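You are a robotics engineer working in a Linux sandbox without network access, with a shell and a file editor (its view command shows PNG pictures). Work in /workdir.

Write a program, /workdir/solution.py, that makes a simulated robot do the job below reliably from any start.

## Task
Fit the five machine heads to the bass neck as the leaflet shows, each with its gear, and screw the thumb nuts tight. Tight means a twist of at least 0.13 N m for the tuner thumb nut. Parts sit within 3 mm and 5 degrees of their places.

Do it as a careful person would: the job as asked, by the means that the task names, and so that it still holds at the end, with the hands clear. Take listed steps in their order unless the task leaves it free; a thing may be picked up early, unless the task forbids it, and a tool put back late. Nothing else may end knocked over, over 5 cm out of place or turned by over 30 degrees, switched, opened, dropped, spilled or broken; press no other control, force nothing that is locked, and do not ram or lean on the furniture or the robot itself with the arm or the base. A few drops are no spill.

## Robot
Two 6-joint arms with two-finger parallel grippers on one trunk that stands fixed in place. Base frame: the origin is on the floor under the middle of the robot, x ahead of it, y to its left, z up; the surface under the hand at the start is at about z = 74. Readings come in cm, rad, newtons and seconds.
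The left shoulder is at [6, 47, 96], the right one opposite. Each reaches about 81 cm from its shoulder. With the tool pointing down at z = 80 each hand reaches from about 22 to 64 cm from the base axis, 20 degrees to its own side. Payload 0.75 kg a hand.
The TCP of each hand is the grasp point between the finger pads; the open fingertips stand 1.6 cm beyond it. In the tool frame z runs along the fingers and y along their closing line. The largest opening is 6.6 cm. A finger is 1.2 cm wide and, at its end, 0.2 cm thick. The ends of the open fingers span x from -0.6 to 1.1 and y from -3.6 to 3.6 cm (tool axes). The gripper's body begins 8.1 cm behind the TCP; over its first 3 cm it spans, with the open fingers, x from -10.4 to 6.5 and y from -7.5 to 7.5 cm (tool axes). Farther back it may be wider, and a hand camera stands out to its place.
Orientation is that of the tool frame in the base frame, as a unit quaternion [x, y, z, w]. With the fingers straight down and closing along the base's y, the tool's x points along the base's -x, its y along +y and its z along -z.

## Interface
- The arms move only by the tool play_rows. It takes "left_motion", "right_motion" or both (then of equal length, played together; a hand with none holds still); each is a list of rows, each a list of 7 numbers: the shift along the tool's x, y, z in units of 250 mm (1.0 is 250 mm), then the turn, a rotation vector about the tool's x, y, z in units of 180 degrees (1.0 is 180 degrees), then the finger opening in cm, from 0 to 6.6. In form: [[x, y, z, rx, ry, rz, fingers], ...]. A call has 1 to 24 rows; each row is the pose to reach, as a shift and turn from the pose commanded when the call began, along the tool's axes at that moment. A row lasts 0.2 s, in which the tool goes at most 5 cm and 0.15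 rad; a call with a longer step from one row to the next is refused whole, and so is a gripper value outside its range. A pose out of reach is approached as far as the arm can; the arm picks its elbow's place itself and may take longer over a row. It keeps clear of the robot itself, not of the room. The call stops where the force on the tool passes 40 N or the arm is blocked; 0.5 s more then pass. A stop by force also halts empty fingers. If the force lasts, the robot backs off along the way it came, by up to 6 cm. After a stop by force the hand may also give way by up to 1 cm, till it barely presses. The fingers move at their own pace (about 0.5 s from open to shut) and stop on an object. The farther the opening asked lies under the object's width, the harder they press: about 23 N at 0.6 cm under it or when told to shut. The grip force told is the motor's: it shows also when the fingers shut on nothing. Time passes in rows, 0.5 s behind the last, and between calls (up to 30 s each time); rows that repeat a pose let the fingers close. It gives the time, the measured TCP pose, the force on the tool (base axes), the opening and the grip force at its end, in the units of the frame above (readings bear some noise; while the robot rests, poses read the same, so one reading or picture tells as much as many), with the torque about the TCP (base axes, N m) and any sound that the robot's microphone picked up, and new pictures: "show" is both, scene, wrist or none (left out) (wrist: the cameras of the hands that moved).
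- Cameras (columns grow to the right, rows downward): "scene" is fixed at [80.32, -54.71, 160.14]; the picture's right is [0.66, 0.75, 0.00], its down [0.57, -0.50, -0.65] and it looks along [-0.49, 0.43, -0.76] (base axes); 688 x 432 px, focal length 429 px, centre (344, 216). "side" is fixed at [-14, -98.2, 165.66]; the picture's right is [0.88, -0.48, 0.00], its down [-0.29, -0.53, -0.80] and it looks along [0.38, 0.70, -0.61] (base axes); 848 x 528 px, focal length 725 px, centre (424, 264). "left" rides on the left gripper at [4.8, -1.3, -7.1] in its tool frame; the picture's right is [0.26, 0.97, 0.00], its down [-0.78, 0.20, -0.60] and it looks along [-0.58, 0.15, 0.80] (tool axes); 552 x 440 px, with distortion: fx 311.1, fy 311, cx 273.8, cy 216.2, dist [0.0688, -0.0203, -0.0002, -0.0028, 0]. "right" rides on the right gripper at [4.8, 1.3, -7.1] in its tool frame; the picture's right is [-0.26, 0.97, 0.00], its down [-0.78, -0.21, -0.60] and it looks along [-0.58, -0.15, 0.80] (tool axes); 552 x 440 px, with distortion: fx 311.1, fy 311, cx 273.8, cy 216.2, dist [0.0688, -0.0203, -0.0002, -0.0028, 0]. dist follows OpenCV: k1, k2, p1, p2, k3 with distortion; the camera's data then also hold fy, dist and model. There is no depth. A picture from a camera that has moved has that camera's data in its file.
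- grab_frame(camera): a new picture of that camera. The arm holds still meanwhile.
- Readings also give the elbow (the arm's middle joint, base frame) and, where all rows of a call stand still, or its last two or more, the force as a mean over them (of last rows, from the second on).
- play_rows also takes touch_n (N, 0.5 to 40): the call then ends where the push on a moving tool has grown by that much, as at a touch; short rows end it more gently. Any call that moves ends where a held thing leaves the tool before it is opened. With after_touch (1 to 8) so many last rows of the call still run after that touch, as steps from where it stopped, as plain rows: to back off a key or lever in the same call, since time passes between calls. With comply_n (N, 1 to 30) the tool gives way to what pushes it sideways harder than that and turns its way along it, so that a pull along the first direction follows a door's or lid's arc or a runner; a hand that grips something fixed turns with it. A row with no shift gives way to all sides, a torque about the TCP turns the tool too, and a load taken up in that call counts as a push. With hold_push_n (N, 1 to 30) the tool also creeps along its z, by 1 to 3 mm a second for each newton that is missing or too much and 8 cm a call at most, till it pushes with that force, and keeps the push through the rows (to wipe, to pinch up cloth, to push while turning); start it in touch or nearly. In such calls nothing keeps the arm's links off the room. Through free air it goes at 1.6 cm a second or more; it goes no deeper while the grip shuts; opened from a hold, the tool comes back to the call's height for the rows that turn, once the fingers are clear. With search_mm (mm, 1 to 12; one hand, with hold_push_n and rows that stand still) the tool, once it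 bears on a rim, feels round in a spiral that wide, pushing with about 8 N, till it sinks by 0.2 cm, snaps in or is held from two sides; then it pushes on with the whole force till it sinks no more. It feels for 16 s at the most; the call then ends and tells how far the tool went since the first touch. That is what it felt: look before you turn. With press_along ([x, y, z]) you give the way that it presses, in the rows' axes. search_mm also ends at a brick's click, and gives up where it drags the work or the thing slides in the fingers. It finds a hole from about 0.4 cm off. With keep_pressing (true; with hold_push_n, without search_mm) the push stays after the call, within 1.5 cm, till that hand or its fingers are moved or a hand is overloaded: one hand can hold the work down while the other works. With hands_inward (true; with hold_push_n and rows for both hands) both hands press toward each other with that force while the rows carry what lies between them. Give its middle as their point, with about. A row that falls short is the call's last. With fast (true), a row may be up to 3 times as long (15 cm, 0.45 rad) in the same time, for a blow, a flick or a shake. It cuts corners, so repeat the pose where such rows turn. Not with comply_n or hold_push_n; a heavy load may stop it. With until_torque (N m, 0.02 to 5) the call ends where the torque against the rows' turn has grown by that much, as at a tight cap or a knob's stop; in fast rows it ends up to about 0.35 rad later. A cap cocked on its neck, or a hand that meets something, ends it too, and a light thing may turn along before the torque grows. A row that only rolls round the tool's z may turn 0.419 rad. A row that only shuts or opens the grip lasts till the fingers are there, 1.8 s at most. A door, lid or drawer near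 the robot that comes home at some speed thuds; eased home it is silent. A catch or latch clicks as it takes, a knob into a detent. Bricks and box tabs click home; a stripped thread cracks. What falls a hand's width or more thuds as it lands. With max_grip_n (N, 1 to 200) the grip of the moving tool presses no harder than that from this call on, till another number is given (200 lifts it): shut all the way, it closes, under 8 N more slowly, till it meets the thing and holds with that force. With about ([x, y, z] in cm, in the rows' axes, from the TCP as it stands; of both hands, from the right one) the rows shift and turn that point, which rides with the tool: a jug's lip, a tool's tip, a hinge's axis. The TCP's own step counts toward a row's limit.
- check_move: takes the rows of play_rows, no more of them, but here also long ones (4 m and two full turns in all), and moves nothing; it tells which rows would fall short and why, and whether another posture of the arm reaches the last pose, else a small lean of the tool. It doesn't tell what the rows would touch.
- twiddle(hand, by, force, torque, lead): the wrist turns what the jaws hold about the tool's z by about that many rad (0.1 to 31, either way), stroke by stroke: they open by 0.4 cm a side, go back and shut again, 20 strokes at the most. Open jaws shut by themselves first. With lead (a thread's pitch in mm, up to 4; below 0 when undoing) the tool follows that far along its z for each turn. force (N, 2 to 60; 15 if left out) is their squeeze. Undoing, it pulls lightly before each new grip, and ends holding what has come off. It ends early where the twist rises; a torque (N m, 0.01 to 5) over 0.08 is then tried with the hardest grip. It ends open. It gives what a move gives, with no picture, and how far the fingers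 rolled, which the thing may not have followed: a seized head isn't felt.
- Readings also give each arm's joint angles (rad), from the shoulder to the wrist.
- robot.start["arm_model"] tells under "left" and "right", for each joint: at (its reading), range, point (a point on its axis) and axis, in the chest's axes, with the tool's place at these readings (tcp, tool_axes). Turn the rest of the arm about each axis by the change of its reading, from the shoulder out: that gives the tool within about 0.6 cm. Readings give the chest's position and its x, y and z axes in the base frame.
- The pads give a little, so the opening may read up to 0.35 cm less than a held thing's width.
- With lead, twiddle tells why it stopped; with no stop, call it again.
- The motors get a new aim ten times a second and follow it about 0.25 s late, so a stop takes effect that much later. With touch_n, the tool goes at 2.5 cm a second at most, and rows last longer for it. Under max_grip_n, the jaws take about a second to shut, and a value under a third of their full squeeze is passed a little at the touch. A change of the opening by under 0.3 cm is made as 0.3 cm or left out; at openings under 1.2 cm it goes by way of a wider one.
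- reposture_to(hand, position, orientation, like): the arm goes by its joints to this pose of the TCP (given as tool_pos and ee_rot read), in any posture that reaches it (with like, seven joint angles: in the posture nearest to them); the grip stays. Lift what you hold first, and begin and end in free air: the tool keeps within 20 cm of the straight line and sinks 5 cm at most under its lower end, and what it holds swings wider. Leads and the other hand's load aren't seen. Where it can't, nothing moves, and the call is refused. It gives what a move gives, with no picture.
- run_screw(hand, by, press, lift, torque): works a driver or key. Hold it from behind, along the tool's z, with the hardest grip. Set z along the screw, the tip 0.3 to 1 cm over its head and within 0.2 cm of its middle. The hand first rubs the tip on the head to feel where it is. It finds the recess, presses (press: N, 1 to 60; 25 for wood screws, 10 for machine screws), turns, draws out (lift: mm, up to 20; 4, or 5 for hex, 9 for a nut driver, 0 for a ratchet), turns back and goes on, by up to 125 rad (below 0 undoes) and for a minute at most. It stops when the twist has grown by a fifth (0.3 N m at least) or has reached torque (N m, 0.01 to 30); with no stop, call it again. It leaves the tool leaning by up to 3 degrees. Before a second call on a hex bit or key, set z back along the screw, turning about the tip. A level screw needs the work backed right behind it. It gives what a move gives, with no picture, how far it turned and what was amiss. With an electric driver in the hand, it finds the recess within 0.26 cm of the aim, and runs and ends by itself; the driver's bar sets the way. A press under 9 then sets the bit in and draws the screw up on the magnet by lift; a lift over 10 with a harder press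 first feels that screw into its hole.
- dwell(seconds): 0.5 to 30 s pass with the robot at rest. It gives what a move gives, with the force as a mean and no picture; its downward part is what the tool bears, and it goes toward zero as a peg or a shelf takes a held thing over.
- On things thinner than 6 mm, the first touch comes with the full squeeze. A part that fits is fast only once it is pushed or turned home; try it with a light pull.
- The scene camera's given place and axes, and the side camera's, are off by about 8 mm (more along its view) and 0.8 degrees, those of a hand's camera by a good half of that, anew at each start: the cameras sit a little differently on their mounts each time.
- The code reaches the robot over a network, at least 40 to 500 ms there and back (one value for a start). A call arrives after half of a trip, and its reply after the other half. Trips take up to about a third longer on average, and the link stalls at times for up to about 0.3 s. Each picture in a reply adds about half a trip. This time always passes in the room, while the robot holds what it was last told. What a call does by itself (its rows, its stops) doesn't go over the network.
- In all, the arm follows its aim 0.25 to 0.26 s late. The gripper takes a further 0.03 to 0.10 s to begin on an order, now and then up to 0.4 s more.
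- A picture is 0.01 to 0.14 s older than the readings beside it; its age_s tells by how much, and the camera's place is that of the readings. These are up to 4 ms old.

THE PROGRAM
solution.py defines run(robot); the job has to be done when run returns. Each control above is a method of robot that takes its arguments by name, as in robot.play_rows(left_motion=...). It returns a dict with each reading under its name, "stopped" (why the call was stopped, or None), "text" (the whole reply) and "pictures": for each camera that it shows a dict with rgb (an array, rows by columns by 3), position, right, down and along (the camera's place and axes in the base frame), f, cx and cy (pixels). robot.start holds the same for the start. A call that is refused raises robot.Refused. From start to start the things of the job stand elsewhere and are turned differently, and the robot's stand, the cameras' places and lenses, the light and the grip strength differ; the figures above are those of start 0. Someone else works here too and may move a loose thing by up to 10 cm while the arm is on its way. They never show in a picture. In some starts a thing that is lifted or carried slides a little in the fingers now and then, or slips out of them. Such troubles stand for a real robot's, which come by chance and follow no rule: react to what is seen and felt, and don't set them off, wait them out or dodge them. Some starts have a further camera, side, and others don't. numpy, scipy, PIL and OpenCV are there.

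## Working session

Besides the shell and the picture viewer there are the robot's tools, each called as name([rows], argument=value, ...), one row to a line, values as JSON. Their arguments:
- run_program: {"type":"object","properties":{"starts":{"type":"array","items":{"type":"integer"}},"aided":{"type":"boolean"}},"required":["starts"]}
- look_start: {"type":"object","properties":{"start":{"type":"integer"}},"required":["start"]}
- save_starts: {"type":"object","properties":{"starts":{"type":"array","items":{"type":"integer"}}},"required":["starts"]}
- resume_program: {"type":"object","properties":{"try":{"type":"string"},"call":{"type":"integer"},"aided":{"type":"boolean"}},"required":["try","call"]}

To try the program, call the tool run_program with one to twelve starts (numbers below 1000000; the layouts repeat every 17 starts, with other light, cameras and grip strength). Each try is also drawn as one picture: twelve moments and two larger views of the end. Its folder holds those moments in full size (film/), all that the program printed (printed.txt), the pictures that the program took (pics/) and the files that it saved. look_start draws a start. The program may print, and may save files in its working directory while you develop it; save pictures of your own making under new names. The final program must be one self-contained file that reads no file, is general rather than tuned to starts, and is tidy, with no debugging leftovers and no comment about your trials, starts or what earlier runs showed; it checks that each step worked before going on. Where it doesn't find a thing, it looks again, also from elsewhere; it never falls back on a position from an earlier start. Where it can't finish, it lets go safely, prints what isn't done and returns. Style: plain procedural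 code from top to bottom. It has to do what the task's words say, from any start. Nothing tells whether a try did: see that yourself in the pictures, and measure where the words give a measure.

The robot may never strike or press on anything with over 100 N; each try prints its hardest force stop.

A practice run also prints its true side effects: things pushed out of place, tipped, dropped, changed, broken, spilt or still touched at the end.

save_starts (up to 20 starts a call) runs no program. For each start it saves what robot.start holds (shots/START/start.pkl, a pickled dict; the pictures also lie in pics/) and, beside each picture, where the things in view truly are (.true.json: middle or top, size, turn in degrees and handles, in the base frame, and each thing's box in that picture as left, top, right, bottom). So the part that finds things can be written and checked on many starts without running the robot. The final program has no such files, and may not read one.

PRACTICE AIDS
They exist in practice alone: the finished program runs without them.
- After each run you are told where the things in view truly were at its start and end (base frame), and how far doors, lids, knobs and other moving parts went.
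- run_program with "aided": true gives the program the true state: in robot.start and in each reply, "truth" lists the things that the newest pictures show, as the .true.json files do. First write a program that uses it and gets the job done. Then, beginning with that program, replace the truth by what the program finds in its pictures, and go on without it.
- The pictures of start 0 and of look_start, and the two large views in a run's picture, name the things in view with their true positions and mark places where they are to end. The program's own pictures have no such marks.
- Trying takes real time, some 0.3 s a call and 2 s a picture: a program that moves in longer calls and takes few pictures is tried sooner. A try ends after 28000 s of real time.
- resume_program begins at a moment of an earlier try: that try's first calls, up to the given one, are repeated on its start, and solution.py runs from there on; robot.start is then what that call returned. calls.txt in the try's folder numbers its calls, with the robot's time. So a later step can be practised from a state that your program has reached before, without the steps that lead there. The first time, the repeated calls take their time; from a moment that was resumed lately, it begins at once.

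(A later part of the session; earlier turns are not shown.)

```bash
cd /workdir && cat src/30_camera.py src/35_room.py src/40_holes.py src/45_survey.py
```

```text
# ---------------------------------------------------------------- pictures

def nominal_mount(hand):
    s = SIDE[hand]
    axes = [[-s * 0.2563, -0.776, -0.5766], [0.9666, -s * 0.2056, -s * 0.1527], [0, -0.5966, 0.8026]]
    return pose(Rotation.from_matrix(axes).as_matrix(), [4.8, 1.3 * s, -7.05])


MOUNT = {hand: nominal_mount(hand) for hand in SIDE}
MAT_TINT = (0.65, -0.08)


def tints(rgb):
    """How much redder and how much bluer than green each pixel is."""
    level = np.log(rgb.astype(np.float32) + 6)
    return level[..., 0] - level[..., 1], level[..., 2] - level[..., 1]


def as_view(hand, picture):
    """A hand camera's picture together with the joint readings that belong to it."""
    arm = job.arm[hand]
    axes = Rotation.from_matrix(np.stack([picture[k] for k in ("right", "down", "along")], 1)).as_matrix()
    q = reading(hand, pose(axes @ MOUNT[hand][:3, :3].T, arm.read[:3, 3]))
    K = np.array([[picture["f"], 0, picture["cx"]], [0, picture["fy"], picture["cy"]], [0, 0, 1]])
    rgb = np.asarray(picture["rgb"], np.uint8)
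    red, blue = tints(cv2.resize(rgb, None, fx=0.2, fy=0.2, interpolation=cv2.INTER_AREA))
    mat = (red > 0.4) & (abs(blue) < 0.22)
    if mat.mean() > 0.1:
        arm.casts.append([np.median(red[mat]) - MAT_TINT[0], 0, np.median(blue[mat]) - MAT_TINT[1]])
    return SimpleNamespace(hand=hand, q=q, width=arm.width, K=K, dist=np.array(picture["dist"], float), rgb=rgb, maps={},
                           gains=np.exp(-np.median(arm.casts[-15:], 0)).astype(np.float32),
                           other=(job.arm[OTHER[hand]].q, job.arm[OTHER[hand]].width))


def snap(hand, opening=None):
    play(hand, [job.arm[hand].aim], opening, show="wrist")
    return as_view(hand, job.reply["pictures"][hand])


def mount(hand, calibration=None):
    c = job.arm[hand].calibration if calibration is None else calibration
    return nudged(MOUNT[hand], c[6:12])


def camera(view, calibration=None):
    return true_pose(view.hand, view.q, calibration) @ mount(view.hand, calibration)


def project(view, points):
    """Pixels of points given in the camera's frame."""
    depth = np.maximum(points[..., 2], 0.3)
    x, y = points[..., 0] / depth, points[..., 1] / depth
    k1, k2, p1, p2 = view.dist[:4]
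    r = np.minimum(x * x + y * y, 2.0)
    g = 1 + k1 * r + k2 * r * r
    flat = np.stack([x * g + 2 * p1 * x * y + p2 * (r + 2 * x * x), y * g + p1 * (r + 2 * y * y) + 2 * p2 * x * y], -1)
    return flat * np.diag(view.K)[:2] + view.K[:2, 2]


def on_level(view, C, pixels, z):
    """Where the rays through these pixels meet the level z."""
    flat = cv2.undistortPoints(np.asarray(pixels, float).reshape(-1, 1, 2), view.K, view.dist)[:, 0]
    rays = np.c_[flat, np.ones(len(flat))] @ C[:3, :3].T
    return C[:3, 3] + rays * ((z - C[2, 3]) / np.minimum(rays[:, 2], -0.02))[:, None]


def in_frame(view, pixels, margin=3):
    return ((pixels > margin) & (pixels < np.array(view.rgb.shape[1::-1]) - 1 - margin)).all(-1)


def sample(image, pixels):
    pixels = pixels.astype(np.float32)
    return cv2.remap(image, pixels[..., 0], pixels[..., 1], cv2.INTER_LINEAR, borderMode=cv2.BORDER_REPLICATE)


def circle(radius, n, z=0.0):
    a = np.arange(n) * 2 * np.pi / n
    return np.stack([radius * np.cos(a), radius * np.sin(a), np.full(n, z)], 1)


# ---------------------------------------------------------------- keeping clear

def box(low, high):
    low, high = np.array(low, float), np.array(high, float)
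    return SimpleNamespace(T=pose(p=(low + high) / 2), half=(high - low) / 2, round=False)


def rod(start, end, radius):
    start, end = np.array(start, float), np.array(end, float)
    R = Rotation.align_vectors([end - start], [UP])[0].as_matrix()
    return SimpleNamespace(T=pose(R, (start + end) / 2), half=np.array([radius, radius, norm(end - start) / 2]), round=True)


def plank(start, end, width, low, high):
    """A level box on the left of the line from start to end."""
    along = end - start
    return placed(pose(rot_z(np.arctan2(along[1], along[0])), [*start, 0]), [box([0, 0, low], [norm(along), width, high])])[0]


def placed(T, solids):
    return [SimpleNamespace(T=T @ s.T, half=s.half, round=s.round) for s in solids]


def shrunk(solids, by):
    return [SimpleNamespace(T=s.T, half=s.half - by, round=s.round) for s in solids]


def distance(solids, points, enough=6.0):
    """How far each point is from the nearest solid, up to enough; below zero inside one."""
    flat = np.ascontiguousarray(points.reshape(-1, 3).T, np.float32)
    least = np.full(flat.shape[1], enough, np.float32)
    lowest, highest = flat.min(1, initial=1e6), flat.max(1, initial=-1e6)
    for s in solids:
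        R, middle, half = (v.astype(np.float32) for v in (s.T[:3, :3], s.T[:3, 3], s.half))
        reach = abs(R) @ half + np.float32(enough)
        low, high = middle - reach, middle + reach
        if (low < highest).all() and (high > lowest).all():
            near = np.flatnonzero(((flat > low[:, None]) & (flat < high[:, None])).all(0))
            x, y, z = abs(R.T @ (flat[:, near] - middle[:, None]))
            x, y, z = (np.hypot(x, y) - half[0], -enough, z - half[2]) if s.round else (x - half[0], y - half[1], z - half[2])
            outside = np.sqrt(np.maximum(x, 0) ** 2 + np.maximum(y, 0) ** 2 + np.maximum(z, 0) ** 2)
            least[near] = np.minimum(least[near], outside + np.minimum(np.maximum(np.maximum(x, y), z), 0))
    return least.reshape(points.shape[:-1])


TABLE_TOP, MAT_TOP, RACK_TOP, NECK_TOP = 74.0, 75.3, 78.7, 79.2
PEGS = [np.array([-6.2, -3.5 - 5.6 * k, 76.1]) for k in range(5)]
BENCH = [box([-20.5, -200, 50], [200, 200, TABLE_TOP]), box([-17, -53, 60], [17, 53, MAT_TOP])]
HEADSTOCK_EDGE = np.array([(6.3, 3), (8.3, 7.3), (8.5, 17), (7.5, 22.5), (4.6, 26.2), (1.5, 26.2), (-0.2, 23.5), (-0.3, 16), (-1, 8.3), (1.6, 3)])
NECK = [rod([3.95 + side * heel, -50, z], [3.95 + side * top, 4, z], radius)
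        for side in (-1, 1) for heel, top, z, radius in [(2.65, 1.35, 77.8, 0.9), (1.3, 0.5, 78.15, 1.1)]] + [
    box([0.3, -1.5, 75], [7.6, 1.5, 78.1]), box([-1, -47, 75], [9, -41, 78.2]), box([1.6, 3, 77.6], [6.3, 23.6, NECK_TOP])] + [
    plank(start, end, 2.6, 77.6, NECK_TOP) for start, end in zip(HEADSTOCK_EDGE, HEADSTOCK_EDGE[1:])]
RACKS = [box([-6.1, 38.6, 75], [-1.9, 51.3, RACK_TOP]), box([9.9, 31.4, 75], [14.1, 51.3, RACK_TOP])]
LEAFLET, CLOTH = box([18, -25, 74], [45, 25, 100]), box([19, 25, 74], [45, 70, 80])
WOOD = BENCH[1:] + NECK + RACKS
GROUND = BENCH + NECK + RACKS + [rod(peg - UP, peg + 0.3 * UP, 0.6) for peg in PEGS]
FURNITURE = GROUND + [LEAFLET, CLOTH]
STAND = [box([-30, -70, 0], [16, 70, 89.3]), rod([0, 0, 89], [0, 0, 180], 7)] + [   # the robot's own, in the base frame
    rod(shoulder(hand) - 8 * UP, shoulder(hand) + 4 * UP, 9) for hand in SIDE]
CLUTTER = box([-22, -60, 74], [18, 70, 81.8])   # all that may lie on the bench
WAYS_OUT = [(0, 0), (3, 0), (6, 0), (6, 4), (10, 0), (10, 6), (15, 4), (15, 12), (5, 15), (22, 12)]   # up, and back

# A finger in the tool's frame, from its tip back: z, least x, greatest x, thickness.
FINGER = np.array([[1.62, -0.12, 0.9, 0.17], [0, -0.8, 1.35, 0.68], [-2, -1.55, 1.95, 1.45],
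                   [-4, -2.3, 2.55, 2.1], [-5.4, -2.7, 3.3, 2.25], [-6.3, -2.5, 3.1, 2.25]])
LEVELS = np.array([1.62, 1.1, 0.5, -0.2, -1, -2, -3, -4, -5.4, -6.3])
# The fingers' rail, the camera, the motor's housing and the wrist.
BODY = [box([-3.5, -7.6, -9.5], [2.7, 7.6, -7.3]), box([2.7, -2.5, -9], [6.7, 2.5, -6.6]),
        box([-11, -2.5, -13.7], [-3.5, 2.5, -9.3]), box([-4, -4, -22], [4, 4, -9.5])]


def corners(xs, ys, zs):
    return np.array([[x, y, z] for x in xs for y in ys for z in zs], float)


def skin(solids, spacing):
    """Points on the surface of these solids."""
    points = []
    for s in solids:
        grid = corners(*[np.linspace(-1, 1, int(2 * half / spacing) + 2) for half in s.half])
        grid = grid[abs(grid).max(1) == 1]
        if s.round:
            grid[:, :2] *= (abs(grid[:, :2]).max(1) / (norm(grid[:, :2], axis=1) + 1e-9))[:, None]
        points.append(apply(s.T, grid * s.half))
    return np.vstack(points)


BODY_POINTS = np.vstack([skin(BODY[:3], 2.3), skin(BODY[3:], 6)])


def finger(side, opening, levels=LEVELS):
    rows = np.stack([np.interp(-levels, -FINGER[:, 0], column) for column in FINGER.T], 1)
    return np.array([[low + (high - low) * x, side * (opening / 2 + y * thick), z]
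                     for z, low, high, thick in rows for x in (0, 0.5, 1) for y in (0, 1)])


def gripper_points(opening):
    return np.vstack([finger(-1, opening), finger(1, opening), BODY_POINTS])


def hand_points(hand, opening):
    """Points on the gripper and on what it holds."""
    arm = job.arm[hand]
    held = [apply(arm.hold, skin(arm.part.shape.solids, 1.0))] if arm.part else []
    return np.vstack([gripper_points(opening)] + held)


def gripper_solids(opening):
    rings = [finger(side, opening).reshape(len(LEVELS), -1, 3) for side in (-1, 1)]
    return BODY + [box(f[k:k + 2].min((0, 1)), f[k:k + 2].max((0, 1))) for f in rings for k in range(len(LEVELS) - 1)]


def arm_solids(hand):
    arm = job.arm[hand]
    start, _, elbow, wrist = links(hand, arm.q + arm.calibration[:6])[1][:4] - arm.calibration[12:15] + [0, 0, 1e-6]
    held = placed(arm.hold, arm.part.shape.solids) if arm.part else []
    return [rod(start, elbow, 4.5), rod(elbow, wrist, 4.5)] + placed(tool(hand), gripper_solids(arm.width) + held)


def part_solids(but=None):
    """The parts that no hand holds."""
    free = [p for p in job.parts if p is not but and all(p is not arm.part for arm in job.arm.values())]
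    return [s for p in free for s in placed(p.T, p.shape.solids)]


def obstacles(but=None):
    board = np.mean([arm.calibration[12:15] for arm in job.arm.values()], 0)
    return FURNITURE + placed(pose(p=-board), STAND) + part_solids(but)


def room(poses, points, solids, enough=3.0):
    """For each tool pose, how much room these points of the tool have, up to enough; those farther back need more."""
    places = points @ np.swapaxes(poses[:, :3, :3], 1, 2) + poses[:, None, :3, 3]
    return (distance(solids, places, enough + 1.2) - 0.08 * np.clip(1.62 - points[:, 2], 0, 15)).min(1, initial=enough)


def joint_way(a, b):
    n = int(abs(b - a).max() / 0.05) + 1
    return a + (b - a) * (np.arange(1, n + 1) / n)[:, None]


def thinned(hand, path):
    """As few of these joint readings as the longest row allows."""
    kept, poses, last, q = [], [forward(hand, q) for q in path], job.arm[hand].read, job.arm[hand].q
    for k, T in enumerate(poses):
        if k == len(path) - 1 or max(*gap(last, poses[k + 1]) / np.array([4.2, 0.125]), *abs(path[k + 1] - q) / 0.25) > 1:
            kept.append(path[k])
            last, q = T, path[k]
    return kept


def way_out(hand, q, rise, back):
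    """Joint readings from q upward, and then back toward the shoulder."""
    T = true_pose(hand, q)
    home = unit((shoulder(hand) - forward(hand, q)[:3, 3]) * [1, 1, 0])
    shares = np.linspace(0, 1, int(rise + back) + 1)[1:, None]
    offsets = rise * np.sqrt(shares) * UP + back * shares ** 2 * home
    return np.vstack([q] + [joints_for(hand, shifted(T, by)) for by in offsets])


def raised(q, angle):
    """Joint readings from q on, with the shoulder alone lifting the arm."""
    return q - np.arange(0, angle, 0.015)[:, None] * [0, 1, 0, 0, 0, 0]


def workable(path):
    return slack(path).min() >= min(slack(path[0]) - 0.01, 0) and abs(np.diff(path, axis=0)).max(initial=0) < 0.6


def travel(hand, goal, opening=None):
    """Go to the goal, over whatever lies between."""
    arm = job.arm[hand]
    points, near = hand_points(hand, max(arm.width, opening or 0)), obstacles() + arm_solids(OTHER[hand])
    need = min(1.0, *room(np.array([tool(hand), goal]), points, near) - 0.15)
    clutter = [CLUTTER] if gap(tool(hand), goal)[0] > 8 else []

    def free(path, solids, least):
        return room(np.array([true_pose(hand, q) for q in path]), points, solids).min() > least

    outs = []
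    for q in (arm.q, joints_for(hand, goal)):
        ways = [way_out(hand, q, rise, back) for rise, back in WAYS_OUT] + [raised(q, angle) for angle in (0.2, 0.35)]
        outs.append([way for way in ways if workable(way) and free(way[-1:], clutter, 0.5)])
    for first, last in sorted(((a, b) for a in outs[0] for b in outs[1]), key=lambda pair: len(pair[0]) + len(pair[1])):
        across = joint_way(first[-1], last[-1])
        path = np.vstack([first[1:], across, last[-2::-1]])
        if free(across[::2], clutter, 0.5) and free(path, near, need):
            return follow(hand, thinned(hand, path), opening)
    raise Trouble("no free way for the %s hand" % hand)


def withdraw(hand):
    """Get the hand out of a tight spot by the short way that leaves it the most room; after a stop, by another."""
    arm, tried = job.arm[hand], []
    for _ in range(3):
        T, points, near = tool(hand), hand_points(hand, arm.width), obstacles() + arm_solids(OTHER[hand])
        home = unit((shoulder(hand) - arm.read[:3, 3]) * [1, 1, 0])
        ways = [joints_for(hand, np.array([shifted(T, by * unit(direction)) for by in np.arange(0, 5, 0.6)]))
                for direction in (UP, -T[:3, 2], UP - T[:3, 2], UP + home)] + [raised(arm.q, 0.1)]
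        merits = [room(np.array([true_pose(hand, q) for q in way]), points, near, 1.0).mean()
                  if workable(way) and k not in tried else -np.inf for k, way in enumerate(ways)]
        tried.append(int(np.argmax(merits)))
        try:
            return follow(hand, ways[tried[-1]][1:])
        except Trouble as trouble:
            print("While drawing back:", trouble)
    raise Trouble("the %s hand is stuck" % hand)


def park(hand):
    s = SIDE[hand]
    goal = true_pose(hand, inverse(hand, pose(rot_z(s * 0.3) @ DOWN, [27, -s * 42, 100])))
    if gap(tool(hand), goal)[0] > 3:
        travel(hand, goal)


# ---------------------------------------------------------------- the board and the calibration

PIN = np.array([0.0, 1.9, 0.0])
# Seats of a machine head, its paddle along the seat's x: the far side of the headstock comes first.
SEATS = [pose(rot_z(a), [x, y, NECK_TOP]) for x, y, a in
         [(6.1, 17.4, 0), (6.1, 11.6, 0), (1.9, 9.6, np.pi), (1.9, 15.4, np.pi), (1.9, 21.2, np.pi)]]
RACK_SEATS = [pose(rot_z(np.pi), [x, y, RACK_TOP]) for x, y in
              [(-4.0, 41.8), (-4.0, 49.0), (12.0, 34.6), (12.0, 41.8), (12.0, 49.0)]]
HOLES = np.array([apply(T, p) for T in SEATS + RACK_SEATS for p in (np.zeros(3), PIN)])
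HOLE_RADII = np.array([0.747, 0.252] * 5 + [0.782, 0.317] * 5)
HEADSTOCK = HOLES[:10].mean(0)
# Expected size of: the joints' offsets, the camera's shift and turn on its mount, the board's place,
# and the shift of the racks against the neck.
CALIBRATION_SPREAD = np.array([0.1, 0.02, 0.02, 0.06, 0.06, 0.04, 0.6, 0.6, 0.6, 0.009, 0.009, 0.009, 300, 300, 1, 0.15, 0.15, 0.05])


def dark_spots(view):
    """Pixel place and radius of each round dark spot on a bright ground."""
    green = cv2.GaussianBlur(view.rgb[..., 1].astype(np.float32), (0, 0), 0.6)
    ground = cv2.morphologyEx(green, cv2.MORPH_CLOSE, np.ones((51, 51), np.uint8))
    spots = []
    for share in (0.72, 0.55):
        dark = ((green < share * ground) & (ground > 100)).astype(np.uint8)
        for contour in cv2.findContours(dark, cv2.RETR_LIST, cv2.CHAIN_APPROX_NONE)[0]:
            if len(contour) < 7:
                continue
            middle, (short, long), _ = cv2.fitEllipse(contour)
            if 0.35 * long < short and long < 60 and abs(cv2.contourArea(contour) / (np.pi * short * long / 4) - 1) < 0.1:
                if all(norm(np.subtract(middle, s[:2])) > 3 for s in spots):
                    spots.append((*middle, long / 2 + 0.5))
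    return np.array(spots).reshape(-1, 3)


def hole_middle(view, C, k, near):
    """The pixel of hole k's middle, from its rim about the pixel near; None if the rim isn't whole."""
    local = apply(inv(C), HOLES[k] + np.vstack([circle(HOLE_RADII[k], 32), np.zeros(3)]))
    pixels = project(view, local)
    rim, middle = pixels[:-1], pixels[-1]
    along = np.roll(rim, 1, 0) - np.roll(rim, -1, 0)
    out = unit(np.stack([along[:, 1], -along[:, 0]], 1))
    out *= np.sign(((rim - middle) * out).sum(1))[:, None]
    bright = view.maps.setdefault("bright", view.rgb[..., :2].mean(2, dtype=np.float32))
    shift, steps = near - rim.mean(0), np.arange(-3.5, 3.6, 0.25)
    for _ in range(2):
        line = sample(bright, (rim + shift)[:, None] + steps[:, None] * out[:, None])
        rise, at = line[:, 8:] - line[:, :-8], steps[4:-4]
        top = rise.max(1)
        w = np.maximum(rise - top[:, None] / 2, 0) * (abs(at - at[rise.argmax(1)][:, None]) < 1.6) + 1e-9
        offset, A = (w * at).sum(1) / w.sum(1), np.c_[out, np.ones(32)]
        good = (top > 10) & in_frame(view, rim + shift)
        if good.sum() < 28:
            return None
        fit = np.linalg.lstsq(A[good], offset[good], rcond=None)[0]
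        shift += fit[:2]
    return middle + shift if (A @ fit - offset)[good].std() < 0.4 and abs(fit[2]) < 1.3 else None


def match_holes(view, reach, enough):
    """Tell which dark spots are which holes, if the board lies within reach of where it is thought."""
    C, spots = camera(view), dark_spots(view)
    if len(spots) < enough:
        return None
    places = on_level(view, C, spots[:, :2], NECK_TOP - 0.2)
    radii = spots[:, 2] * apply(inv(C), places)[:, 2] / view.K[0, 0]
    alike = abs(np.log(np.maximum(radii, 0.01)[:, None] / HOLE_RADII)) < 0.45
    tries = []
    for i, k in zip(*np.nonzero(alike & (HOLE_RADII > 0.5))):
        shift = (places[i] - HOLES[k]) * [1, 1, 0]
        for angle in (0, -0.06, 0.06) if reach > 1 else (0,):
            if norm(shift) < reach:
                moved = apply(turned(pose(p=-shift), [0, 0, angle], HOLES[k]), places)
                miss = norm(moved[:, None, :2] - HOLES[:, :2], axis=2) + 9 * ~alike
                tries.append((np.maximum(1 - (miss.min(0) / 0.8) ** 2, 0).sum(), shift, miss))
    if not tries:
        return None
    score, shift, miss = max(tries, key=lambda t: t[0])
    rival = max([t[0] for t in tries if norm(t[1] - shift) > 1.5], default=0)
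    if score < 0.75 * enough or score < rival + 1:
        return None
    middles = {k: hole_middle(view, shifted(C, -shift), k, spots[miss[:, k].argmin(), :2])
               for k in np.nonzero(miss.min(0) < 0.8)[0]}
    view.holes = {k: p for k, p in middles.items() if p is not None}
    return shift if len(view.holes) >= enough - 1 else None


def hole_misses(view, calibration):
    k = np.array(list(view.holes))
    seen = project(view, apply(inv(camera(view, calibration)), HOLES[k] + (k >= 10)[:, None] * calibration[15:18]))
    return (seen - np.array(list(view.holes.values()))).ravel()


def calibrate(hand, view):
    """Use the holes in this picture, if there are any, to improve the arm's calibration."""
    arm = job.arm[hand]
    n = len(arm.views)
    shift = match_holes(view, 40 if n == 0 else 3.5 if n < 5 else 1.0, 7 if n == 0 else 5 if n < 5 else 3)
    if shift is None:
        return False
    start = arm.calibration.copy()
    if n == 0:
        start[12:15] += shift
    views = arm.views + [view]

    def misses(c):
        return np.concatenate([hole_misses(v, c) for v in views])

    rough = solve(misses, start, CALIBRATION_SPREAD, 10.0, 4)[0] if n < 6 else start
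    calibration, information = solve(misses, rough, CALIBRATION_SPREAD, 0.4, 3)
    if np.median(abs(hole_misses(view, calibration))) > 1.5:
        return False
    arm.views, arm.calibration, arm.information = views, calibration, information
    return True


def axes_for(lean, toward, roll):
    """Axes whose z points down, leaning toward a bearing, and whose x points away from the bearing roll."""
    return turn(lean * np.array([np.sin(toward), -np.cos(toward), 0])) @ rot_z(roll) @ DOWN


LOOKING = 4.2   # the least opening that leaves the camera a free view between the fingers
BEARINGS = np.arange(-180, 180, 20) * np.pi / 180
CAMERA_AXES = np.array([axes_for(lean, toward, roll) for lean in (0.15, 0.4, 0.65, 0.85)
                        for toward in BEARINGS[::1 if lean > 0.5 else 2] for roll in BEARINGS])


def viewpoints(hand, target, distance_, steepest):
    """Tool poses from which the hand's camera has a free view of the target."""
    R = CAMERA_AXES[-CAMERA_AXES[:, 2, 2] > np.cos(steepest)]
    C = np.tile(np.eye(4), (len(R), 1, 1))
    C[:, :3, :3], C[:, :3, 3] = R, target - R @ (distance_ * unit([0, -0.12, 1]))
    T = C @ inv(mount(hand))
    sight = target + unit(C[:, None, :3, 3] - target) * np.arange(1.5, 9)[:, None]
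    T = T[(slack(joints_for(hand, T)) > 0.1) & (distance(FURNITURE, sight, 1).min(1) > 0.6)]
    return T[room(T, gripper_points(max(job.arm[hand].width, LOOKING))[::2], obstacles()) > 1.8]


def look(hand, target, distance_, count=1, steepest=0.9, earlier=()):
    """The earlier pictures of the target and so many more, all from well different directions."""
    park(OTHER[hand])
    arm, views = job.arm[hand], list(earlier)
    for farther in (1, 1.2, 1.5, 1.9):
        choices = viewpoints(hand, target, distance_ * farther, steepest)
        if len(choices) > 15:
            break
    if not len(choices):
        raise Trouble("the %s hand's camera can't get a view" % hand)
    joints, directions = joints_for(hand, choices), unit((choices @ mount(hand))[:, :3, 3] - target)
    for _ in range(count):
        apart = np.min([np.ones(len(choices))] + [norm(directions - unit(camera(view)[:3, 3] - target), axis=1) for view in views], 0)
        travel(hand, choices[np.argmax(apart - 0.1 * abs(joints - arm.q).max(1) + 0.3 * np.minimum(slack(joints), 0.4))])
        views.append(snap(hand, max(arm.opening, LOOKING)))
    return views


def find_board(hand):
    """Look about until the holes of the headstock are found."""
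    s = SIDE[hand]
    for x, y in [(51, 3), (51, 3 + 10 * s), (51, 3 - 10 * s), (60, 0), (42, 0), (55, -20), (55, 25)]:
        for roll, distance_ in ((0.5 * s, 30), (1.0 * s, 25)):
            R = axes_for(0.05, roll, roll)
            q = inverse(hand, pose(R, [x, y, NECK_TOP] - R @ apply(MOUNT[hand], [0, 0, distance_])))
            if slack(q) > -0.1:
                follow(hand, thinned(hand, joint_way(job.arm[hand].q, q)))
                if calibrate(hand, snap(hand)):
                    return
    raise Trouble("the %s hand's camera doesn't find the headstock" % hand)


def calibrate_arm(hand, count=10):
    """Take the pictures of the holes that teach the most about the arm."""
    arm = job.arm[hand]
    random, choices, lessons = np.random.default_rng(0), [], []
    targets = [(HEADSTOCK, d) for d in (15, 17, 19, 22, 26)] + [(HOLES[10:14].mean(0), 20), (HOLES[14:].mean(0), 22)]
    for target, distance_ in targets[:7 if hand == "left" else 5]:
        poses = viewpoints(hand, target, distance_, 0.7)
        poses = poses[room(poses, gripper_points(WIDE)[::3], [CLUTTER]) > 2.5] if len(poses) else poses
        choices += list(random.permutation(poses)[:18])
    for T in choices:
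        view = SimpleNamespace(**{**vars(arm.views[0]), "q": joints_for(hand, T), "maps": {}})
        pixels = project(view, apply(inv(camera(view)), HOLES))
        free = (pixels[:, 1] < 140) | (abs(pixels[:, 0] - view.K[0, 2]) < 0.45 * pixels[:, 1])
        view.holes = {k: pixels[k] for k in np.nonzero(in_frame(view, pixels, 15) & free)[0]}
        J = np.stack([hole_misses(view, arm.calibration + 1e-5 * e) / 1e-5 for e in np.eye(18)], 1) \
            if len(view.holes) > 5 else np.zeros((1, 18))
        lessons.append(J.T @ J / 0.5 ** 2)
    for _ in range(min(3 * count, len(choices))):
        if len(arm.views) >= count:
            return
        ways = abs(joints_for(hand, np.array(choices)) - arm.q).max(1)
        gains = np.linalg.slogdet(arm.information + np.array(lessons))[1] - np.linalg.slogdet(arm.information)[1]
        k = np.argmax(gains / (1 + ways * (3 if len(arm.views) < 3 else 0.5)))
        lessons.pop(k)
        try:
            travel(hand, choices.pop(k))
        except Trouble:
            continue
        calibrate(hand, snap(hand))
    raise Trouble("the %s arm can't be calibrated" % hand)
```

```bash
cd /workdir && cat src/50_shapes.py src/55_find.py
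```

```text
# ---------------------------------------------------------------- the parts and their outlines in a picture

def drum(radius, low, high, at=(0, 0), n=24):
    return np.vstack([circle(radius, n, low), circle(radius, n, high)]) + [*at, 0]


def head_pieces():
    """A machine head as convex pieces: z along its stud, x toward its paddle, the origin under its plate."""
    ring = drum(0.42, 0, 0.17, n=12)
    plate = np.vstack([ring + [x, y, 0] for x in (-1.12, 1.12) for y in (-1.03, 2.11)])
    paddle = np.vstack([drum(0.94, -0.18, 0.18, n=32), drum(1, -0.09, 0.09, n=32)])
    a = np.arctan2(paddle[:, 1], paddle[:, 0])
    paddle[:, :2] *= (1 - 0.035 * np.cos(3 * a) - 0.013 * np.cos(5 * a))[:, None] * [1.527, 1.675]
    return [plate, np.vstack([drum(0.69, -3.01, 0), circle(0.62, 24, -3.08)]), drum(0.33, 0.17, 0.82), drum(0.21, 0.82, 1.5),
            drum(0.17, -0.54, 0, PIN[:2]), paddle + [5.35, 1.94, 0.69],
            drum(0.39, -1.23, 1.23, (1.94, 0.69))[:, [2, 0, 1]], drum(0.27, 1.47, 4.0, (1.94, 0.69))[:, [2, 0, 1]],
            corners((1.23, 1.47), (1.53, 2.35), (0.17, 1.16)), corners((-1.47, -1.23), (1.53, 2.35), (0.17, 1.16))]


HEAD = SimpleNamespace(
    name="machine head", look="metal", size=7.0, faint=0.38, clear=0.48, middle=np.array([1.5, 1.0, 0.0]), pieces=head_pieces(),
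    solids=[box([-1.54, -1.45, 0], [1.54, 2.53, 0.18]), rod([0, 0, -3.15], [0, 0, 0], 0.7), rod([0, 0, 0], [0, 0, 1.6], 0.34),
            rod([-1.25, 1.94, 0.69], [1.25, 1.94, 0.69], 0.42), rod([1.4, 1.94, 0.7], [4, 1.94, 0.7], 0.27),
            box([-1.48, 1.53, 0], [-1.22, 2.35, 1.17]), box([1.22, 1.53, 0], [1.48, 2.35, 1.17]),
            rod([5.3, 1.94, 0.5], [5.3, 1.94, 0.9], 1.68), rod([0, 1.9, -0.55], [0, 1.9, 0], 0.2)],
    core=np.vstack([corners((-1.1, 0, 1.1), (-1, 0.5, 2), [0.1]), corners((-0.3, 0.3), [0], (-1, -1.8, -2.7)), [[0, 0, 1.1]],
                    corners((-1, 0, 1, 2.2, 3.2), [1.94], [0.7]), circle(1.15, 8) + [5.35, 1.94, 0.69], [[5.35, 1.94, 0.69]]]),
    usual=RACK_SEATS, turns=Rotation.random(4000, random_state=0).as_matrix(), doubt=[1, 1, 1, 0.3, 0.3, 0.3])
AXIS_TURNS = np.array([np.eye(3)] + [rot_z(a) @ rot_y(tilt) for tilt in (0.5, 1.0, np.pi / 2) for a in np.arange(12) * np.pi / 6])
GEAR = SimpleNamespace(
    name="gear", look="brass", size=2.7, faint=0.5, clear=0.5, middle=np.array([0, 0, 0.35]), pieces=[drum(1.31, 0, 0.7, n=40)],
    solids=[rod([0, 0, 0], [0, 0, 0.7], 1.36)], core=drum(1.1, 0.1, 0.6, n=8),
    usual=[pose(p=peg) for peg in PEGS], turns=AXIS_TURNS, doubt=[1, 1, 1, 0.2, 0.2, 1e-3])
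NUT = SimpleNamespace(
    name="thumb nut", look="black", size=2.0, faint=0.55, clear=0.55, middle=np.array([0, 0, 0.55]),
    pieces=[np.vstack([drum(0.885, 0, 0.95, n=32), circle(0.78, 32, 1.1)])],
    solids=[rod([0, 0, 0], [0, 0, 1.1], 0.9)], core=drum(0.75, 0.12, 0.95, n=8),
    usual=[], turns=AXIS_TURNS, doubt=[1, 1, 1, 0.2, 0.2, 1e-3])
# Colour differences count in full at an edge; brightness, which highlights spoil, counts a little.
EDGE_COLOURS = {"metal": np.float32([[1, -0.5, 0.08], [-1, -0.5, 0.08], [0, 0.95, 0.05]]),
                "brass": np.float32([[0.3, -0.5, 0.1], [-0.3, -0.5, 0.1], [0, 1.0, 0.05]]),
                "black": np.float32([[0.6, 0, 0], [0, 0.6, 0], [0, 0, 0.4]])}


def hull_mask(view, hulls):
    mask = np.zeros(view.rgb.shape[:2], np.uint8)
    for hull in hulls:
        cv2.fillConvexPoly(mask, np.round(np.clip(hull, -3000, 3000) * 16).astype(np.int32), 1, shift=4)
    return mask


def hidden(view):
    """The pixels that the fingers of either hand cover."""
    if "hidden" not in view.maps:
        levels, hulls = np.r_[1.62, np.arange(1, -6.1, -0.5)], []
        other = inv(camera(view)) @ true_pose(OTHER[view.hand], view.other[0])
        for M, width in [(inv(mount(view.hand)), view.width)] + [(other, view.other[1])] * int(other[2, 3] > 5):
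            for side in (-1, 1):
                pixels = project(view, apply(M, finger(side, width, levels)))
                pixels = pixels.reshape(len(levels), -1, 2).astype(np.float32)
                hulls += [cv2.convexHull(np.vstack(pixels[k:k + 2]))[:, 0] for k in range(len(levels) - 1)]
        view.maps["hidden"] = cv2.dilate(hull_mask(view, hulls), np.ones((7, 7), np.uint8))
    return view.maps["hidden"]


def ramp(value, none, full):
    return np.clip((value - none) / (full - none), 0, 1)


def likeness(view, look):
    """For each pixel, 0 to 1: how much it looks like metal, brass (with its glare or matt) or black plastic."""
    if look not in view.maps:
        rgb = cv2.GaussianBlur(view.rgb.astype(np.float32), (0, 0), 0.7)
        rgb *= 1 + (view.gains - 1) * ramp(rgb.min(2, keepdims=True), 250, 210)
        red, blue = tints(rgb)
        green = rgb[..., 1]
        if look == "metal":
            like = ramp(red, 0.5, 0.1) * ramp(blue - 0.04 * ramp(green, 170, 220), -0.17, -0.08)
        elif look == "matt brass":
            like = ramp(blue - np.interp(red, [0.05, 0.3, 0.4, 0.55], [-0.3, -0.52, -0.52, -0.2]), 0, -0.12)
        elif look == "brass":
            like = np.maximum(likeness(view, "matt brass"), 0.65 * ramp(green, 185, 205) * ramp(red, 0.11, 0.06))
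        else:
            grey = ramp(red, 0.5, 0.25) * ramp(red, -0.14, -0.06) * ramp(blue, -0.25, -0.15)
            shade = rgb.max(2) / np.percentile(rgb.max(2)[::8, ::8], 65)
            like = np.maximum(grey * ramp(green, 180, 150) * ramp(shade, 1.0, 0.8), ramp(shade, 0.44, 0.28))
        view.maps[look] = like.astype(np.float32)
    return view.maps[look]


def outline(view, M, shape, spacing=2.5):
    """The visible outline of a part at M in the camera's frame: its points, their pixels and normals."""
    hulls, rows = [], []
    for piece in shape.pieces:
        pixels = project(view, apply(M, piece))
        order = cv2.convexHull(pixels.astype(np.float32), returnPoints=False)[:, 0]
        loop = np.r_[order, order[0]]
        sides = np.diff(pixels[loop], axis=0) + 1e-9
        length = np.r_[0, np.cumsum(norm(sides, axis=1))]
        at = np.arange(spacing / 2, min(length[-1], 2000), spacing)
        k = np.searchsorted(length, at) - 1
        share = ((at - length[k]) / (length[k + 1] - length[k]))[:, None]
        rows.append(np.c_[piece[loop[k]] * (1 - share) + piece[loop[k + 1]] * share, unit(sides[k][:, ::-1] * [1, -1])])
        hulls.append(pixels[order])
    rows = np.vstack(rows)
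    pixels = project(view, apply(M, rows[:, :3]))
    beside = pixels + 2.2 * rows[:, 3:]
    seen = in_frame(view, beside)
    x, y = np.round(beside[seen]).astype(int).T
    seen[seen] = (hull_mask(view, hulls) | hidden(view))[y, x] == 0
    C, local = camera(view), apply(M, rows[:, :3])
    seen &= distance(WOOD, apply(C, local - unit(local) * np.array([0.3, 1.2, 2.5])[:, None, None]), 0.1).min(0) > -0.15
    return rows[seen, :3], pixels[seen], rows[seen, 3:]


def edges(view, look, pixels, normals, reach):
    """How far along each normal the part's edge lies, and how clear it is."""
    if "edge " + look not in view.maps:
        view.maps["edge " + look] = (view.rgb * view.gains) @ EDGE_COLOURS[look]
    steps = np.arange(-reach - 2, reach + 2.1, 0.5)
    lines = pixels[:, None] + steps[:, None] * normals[:, None]
    colour, like, at = sample(view.maps["edge " + look], lines), sample(likeness(view, look), lines), steps[4:-4]
    change = norm(colour[:, 5:-3] - colour[:, 3:-5], axis=2)
    merit = np.sqrt(change) * np.maximum(like[:, :-8] - like[:, 8:] + 0.15, 0.02) * np.exp(-0.5 * (at / reach) ** 2)
    change *= abs(at - at[merit.argmax(1)][:, None]) < 1.3
    w = np.maximum(change - change.max(1, keepdims=True) / 2, 0) + 1e-9
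    return (w * at).sum(1) / w.sum(1), np.clip(merit.max(1) / 2, 0, 1)


def fit(shape, sights, T, spread, reaches, frame=None):
    """Fit a part's pose to sights, each a view with the pose of T's frame in its camera.

    The spread holds for shifts and turns in the given frame, or else in the part's own. The last unknown is by how
    many pixels the picture widens the part. Gives the pose and the share of the outline that lies on an edge.
    """
    frame = T if frame is None else frame
    x, share, inner = np.zeros(7), 0.0, inv(frame) @ T
    for reach in reaches:
        found = []
        for view, M in sights:
            points, pixels, normals = outline(view, M @ nudged(frame, x) @ inner, shape, max(2.0, reach / 2))
            if len(points):
                offset, weight = edges(view, shape.look, pixels, normals, reach)
                found.append((view, M, points, pixels + offset[:, None] * normals, normals, weight))
        if not found:
            return T, 0.0

        def misses(y):
            P = nudged(frame, y) @ inner
            return np.concatenate([(((project(view, apply(M @ P, points)) - goal) * normals).sum(1) + y[6]) * weight
                                   for view, M, points, goal, normals, weight in found])

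        x = solve(misses, x, [*spread, 0.3], max(reach / 5, 0.5), 2)[0]
        weight = np.concatenate([f[5] for f in found])
        share = np.mean(weight * (abs(misses(x)) < 1.2 * weight))
    return nudged(frame, x) @ inner, float(share)


def silhouette(view, M, shape):
    """The pixels that a part at M in the camera's frame covers."""
    return hull_mask(view, [cv2.convexHull(project(view, apply(M, piece)).astype(np.float32))[:, 0] for piece in shape.pieces])


def on_board(views):
    return [(view, inv(camera(view))) for view in views]


def in_hand(views):
    return [(view, inv(mount(view.hand))) for view in views]


# ---------------------------------------------------------------- finding the parts

SEARCHED = (-20.2, -53), (19, 72)   # the bench from its near edge to the leaflet
WOOD_CUTS = {z: (distance(WOOD, np.stack(np.meshgrid(np.arange(-10, 20, 0.2), np.arange(-55, 55, 0.2), [z]), -1)[:, :, 0]) < 0.1)
             .astype(np.float32) for z in (77.8, 78.6, 79.1)}


def behind_wood(eye, points):
    """1 for each point that the neck or a rack hides from the eye."""
    behind = np.zeros(points.shape[:2], np.float32)
    for z, cut in WOOD_CUTS.items():
        share = (z - points[..., 2:]) / np.maximum(eye[2] - points[..., 2:], 0.1)
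        crossing = (points + share * (eye - points))[..., :2]
        behind = np.maximum(behind, sample(cut, (crossing + [10, 55]) / 0.2) * (share[..., 0] > 0))
    return behind


def evidence(views, look, points, blur):
    """How much the pictures agree that each point has this look."""
    flat = points.reshape(len(points), -1, 3)
    total, count = np.zeros(flat.shape[:2], np.float32), np.zeros(flat.shape[:2], np.float32)
    for view in views:
        local = apply(inv(camera(view)), flat)
        pixels = project(view, local)
        seen = (in_frame(view, pixels) & (local[..., 2] > 4)) * (1 - sample(hidden(view).astype(np.float32), pixels))
        seen *= 1 - behind_wood(camera(view)[:3, 3], flat)
        like = cv2.GaussianBlur(likeness(view, look), (0, 0), blur * view.K[0, 0] / max(np.median(local[..., 2]), 10))
        total += seen * np.log(sample(like, pixels) + 0.08)
        count += seen
    return (np.exp(total / np.maximum(count, 0.01)) - 0.08).reshape(points.shape[:-1]) * (count > 0.5).reshape(points.shape[:-1])


def candidates(views, shape, low, high):
    """Places in a stretch of the bench where such a part may lie, the likeliest first."""
    cell, low, high = 0.3, np.maximum(low, SEARCHED[0]), np.minimum(high, SEARCHED[1])
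    xs, ys, zs = np.arange(low[0], high[0], cell), np.arange(low[1], high[1], cell), np.arange(74.5, 80.6, 0.7)
    points = np.stack(np.meshgrid(xs, ys, zs, indexing="ij"), -1)
    height = distance(FURNITURE, points)
    field = evidence(views, shape.look, points, 0.15) * (height > 0.25) * (height < shape.size / 2)
    field *= (distance(part_solids(), points, 1.0) > 0.6).all(2, keepdims=True)
    top = ndimage.gaussian_filter(field.max(2), shape.size / 4 / cell) - ndimage.gaussian_filter(field.max(2), shape.size * 0.7 / cell)
    peaks = np.argwhere((top == ndimage.maximum_filter(top, int(0.7 * shape.size / cell))) & (top > 0.06))
    levels = ndimage.gaussian_filter(field, [shape.size / 4 / cell] * 2 + [0.5]).argmax(2)
    return [points[i, j, levels[i, j]] for i, j in sorted(peaks, key=lambda p: -top[tuple(p)])]


def cover(views, shape, T):
    """How much of the part's silhouette has its look, and by how many pixels that outweighs the rest."""
    like = np.concatenate([likeness(view, shape.look)[silhouette(view, M @ T, shape) > hidden(view)] for view, M in views])
    return like.sum() / max(len(like), 1), (2 * like - 1).sum()


def guesses(views, shape, near, count):
    """Rough poses that put the part's core where the pictures show its look."""
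    cell, half = 0.25, 32
    steps = np.arange(-half, half + 1) * cell
    field = evidence(views, shape.look, near + np.stack(np.meshgrid(steps, steps, steps, indexing="ij"), -1), 0.2).ravel()
    strides = np.array([len(steps) ** 2, len(steps), 1])
    reach = np.arange(-4, 5) * (2 if shape is HEAD else 1)
    shifts = corners(reach, reach, reach[1:-1] * 1.5).astype(int)
    cores = np.round((shape.core - shape.middle) @ np.swapaxes(shape.turns, 1, 2) / cell).astype(int)
    starts, moves = ((cores + half) @ strides).astype(np.int32), (shifts @ strides).astype(np.int32)
    lows = (shape.turns[:, 2] @ (np.vstack(shape.pieces)[::3] - shape.middle).T).min(1)
    scores = np.stack([field[starts + m].mean(1) for m in moves], 1)
    scores[near[2] + shifts[:, 2] * cell + lows[:, None] < TABLE_TOP - 0.5] = 0
    found = []
    for k in np.argsort(-scores.max(1))[:count]:
        R = shape.turns[k]
        found.append(pose(R, near + shifts[scores[k].argmax()] * cell - R @ shape.middle))
    return found


def standing(shape, near):
    """The pose of a gear or nut that stands level on whatever is under this place."""
    pegs = [T for T in shape.usual if norm((T[:3, 3] - near)[:2]) < 1]
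    line = near * [1, 1, 0] + np.arange(TABLE_TOP, near[2] + 0.3, 0.05)[:, None] * UP
    return pegs[0] if pegs else pose(p=near * [1, 1, 0] + line[distance(BENCH + WOOD, line) < 0.01, 2].max(initial=TABLE_TOP) * UP)


def locate(views, shape, near, likely=()):
    """The pose of the part that lies near a place, and how well it fits (0 to 1). Standing level is preferred."""
    views = [v for v in views if in_frame(v, project(v, apply(inv(camera(v)), near)), 20)]
    sights, starts, best = on_board(views), [], (None, 0.0, -np.inf)
    if not views:
        return best[:2]
    rough = sorted(guesses(views, shape, near, 120), key=lambda T: -cover(sights, shape, T)[1])
    for T in [T for T in [*likely, *shape.usual] if norm(apply(T, shape.middle) - near) < shape.size] + rough:
        if len(starts) < (8 if shape is HEAD else 4) and all(gap(T, other)[1] > 0.5 for other, _, _ in starts):
            starts.append((T, shape.doubt, 0.0))
    if shape is not HEAD:
        starts.append((standing(shape, near), [1, 1, 0.02, 1e-3, 1e-3, 1e-3], 0.3))
    for T, spread, favour in starts:
        T, share = fit(shape, sights, T, spread, [10, 8, 6, 4, 3, 2])
        like, area = cover(sights, shape, T)
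        if area * (0.5 + share) + favour * abs(area) > best[2]:
            best = T, min(share, like), area * (0.5 + share) + favour * abs(area)
    return best[:2]


def shows_hole(views, T, z):
    """Above zero if the pictures show a hole in the nut's end at z, below zero if they show none."""
    vote = 0.0
    for view, M in on_board(views):
        facing = -unit(apply(M @ T, [0, 0, z])) @ (M @ T)[:3, 2] * np.sign(z - NUT.middle[2])
        bright = view.rgb.mean(2, dtype=np.float32) + 3
        inner, outer = (np.median(sample(bright, project(view, apply(M @ T, circle(r, 16, z)))[None])) for r in (0.12, 0.52))
        vote += max(facing - 0.2, 0) * (0.82 - inner / outer)
    return vote


def right_way_up(views, shape, T):
    """A gear has no top; a nut has its hole at the lower end."""
    over = turned(np.eye(4), [np.pi, 0, 0], shape.middle)
    T = T @ over if T[2, 2] < 0 and shape is not HEAD else T
    return T @ over if shape is NUT and shows_hole(views, T, 1.1) > shows_hole(views, T, 0) else T


def middle_of(part):
    return apply(part.T, part.shape.middle)


def nearer_hand(place):
    return min(SIDE, key=lambda hand: norm((shoulder(hand) - job.arm[hand].calibration[12:15] - place)[:2]))


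def overlaps(shape, T, parts):
    solids = [s for p in parts for s in placed(p.T, p.shape.solids)]
    return bool(solids) and np.mean(distance(solids, apply(T, shape.core)) < 0.35) > 0.15


def plausible(part, T):
    """Whether a part can be at this pose: on the bench, resting on something, and not inside anything."""
    core, others = apply(T, part.shape.core), part_solids(part)
    gaps = distance(GROUND + others, apply(T, np.vstack(part.shape.pieces)))
    return gaps.min() < 0.7 and np.mean(distance(BENCH + WOOD, core) < -0.25) < 0.35 and SEARCHED[0][0] < core[:, 0].mean() < SEARCHED[1][0]


def loose(shape):
    return [part for part in job.parts if part.shape is shape and part.seat is None]


def forget(parts):
    job.parts = [part for part in job.parts if all(part is not gone for gone in parts)]


def list_parts(views, shape, low, high):
    """Add the parts of this shape that the pictures show in a stretch of the bench; of too many, the clearest stay."""
    tried = []
    for _ in range(2):
        places = [p for p in candidates(views, shape, low, high) if all(norm(p - old) > 0.5 for old in tried)][:12]
        tried += places
        for T, quality in sorted([locate(views, shape, p) for p in places], key=lambda found: -found[1]):
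            part = SimpleNamespace(shape=shape, T=T, quality=quality, seat=None, tries=0, flats=0, worked=[])
            if quality > shape.faint and not overlaps(shape, T, job.parts) and plausible(part, T):
                job.parts.append(part)
    wanted = len(SEATS) - sum(part.shape is shape and part.seat is not None for part in job.parts)
    forget(sorted(loose(shape), key=lambda part: -part.quality)[wanted + (shape is HEAD):])


def survey(shapes):
    """Look over the whole bench, each time from other places, and list the loose parts of these shapes anew."""
    views, again = [], job.surveys > 0
    job.surveys += 1
    for x, y in [(-10, 4), (-10, -12), (-10, -28), (10, -28), (10, -12), (10, 4),
                 (10, 21), (-10, 20), (-10, 37), (-10, 54), (8, 56), (9, 39)]:
        target = np.array([x, y, MAT_TOP + 1]) + again * job.random.uniform(-4, 4, 3) * [1, 1, 0]
        try:
            views += look(nearer_hand(target), target, 30, 1, 0.7 if again else 0.45)
        except Trouble as trouble:
            print("Skipped a view:", trouble)
    for shape in shapes:
        forget(loose(shape))
        list_parts(views, shape, *SEARCHED)


def inspect(part):
    """Take a close look at a loose part and at the heads around it. If it isn't there, it is struck off the list."""
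    shape, near = part.shape, middle_of(part)
    views = look(nearer_hand(near), near, 19 if shape is HEAD else 14, 3)
    T, part.quality = locate(views, shape, near, [part.T])
    alike = [other for other in job.parts if other.shape is shape and other is not part]
    [keep(v, 'inspect', shape=shape.look, **({} if T is None else {'H': T})) for v in views]  # DEV
    if part.quality < shape.clear or not plausible(part, T) or overlaps(shape, T, [other for other in alike if other.seat is not None]):
        forget([part])
        list_parts(views, shape, near[:2] - 11, near[:2] + 11)
        raise Trouble("no %s lies where one was seen" % shape.name)
    part.T = right_way_up(views, shape, T)
    forget([other for other in alike if overlaps(shape, other.T, [part])])
    if shape is HEAD:
        list_parts(views, HEAD, near[:2] - 9, near[:2] + 9)


def past_others(view, part):
    """The view with those parts blanked out that may stand in front of this one."""
    mask, M = hidden(view), inv(camera(view))
    for other in job.parts:
        if other is not part and middle_of(other)[2] > middle_of(part)[2] - 0.2 and norm(middle_of(other) - middle_of(part)) < 12:
            mask = mask | cv2.dilate(silhouette(view, M @ other.T, other.shape), np.ones((9, 9), np.uint8))
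    return SimpleNamespace(**{**vars(view), "maps": {**view.maps, "hidden": mask}})


def refit(part, views, spread, reaches=(6, 4, 3, 2), start=None):
    """The part's pose as these pictures have it, and whether they show it at all. The spread is in the board's axes."""
    sights = on_board([past_others(view, part) for view in views])
    T = part.T if start is None else start
    T, share = fit(part.shape, sights, T, spread, reaches, pose(p=apply(T, part.shape.middle)))
    return T, min(share, cover(sights, part.shape, T)[0])
```

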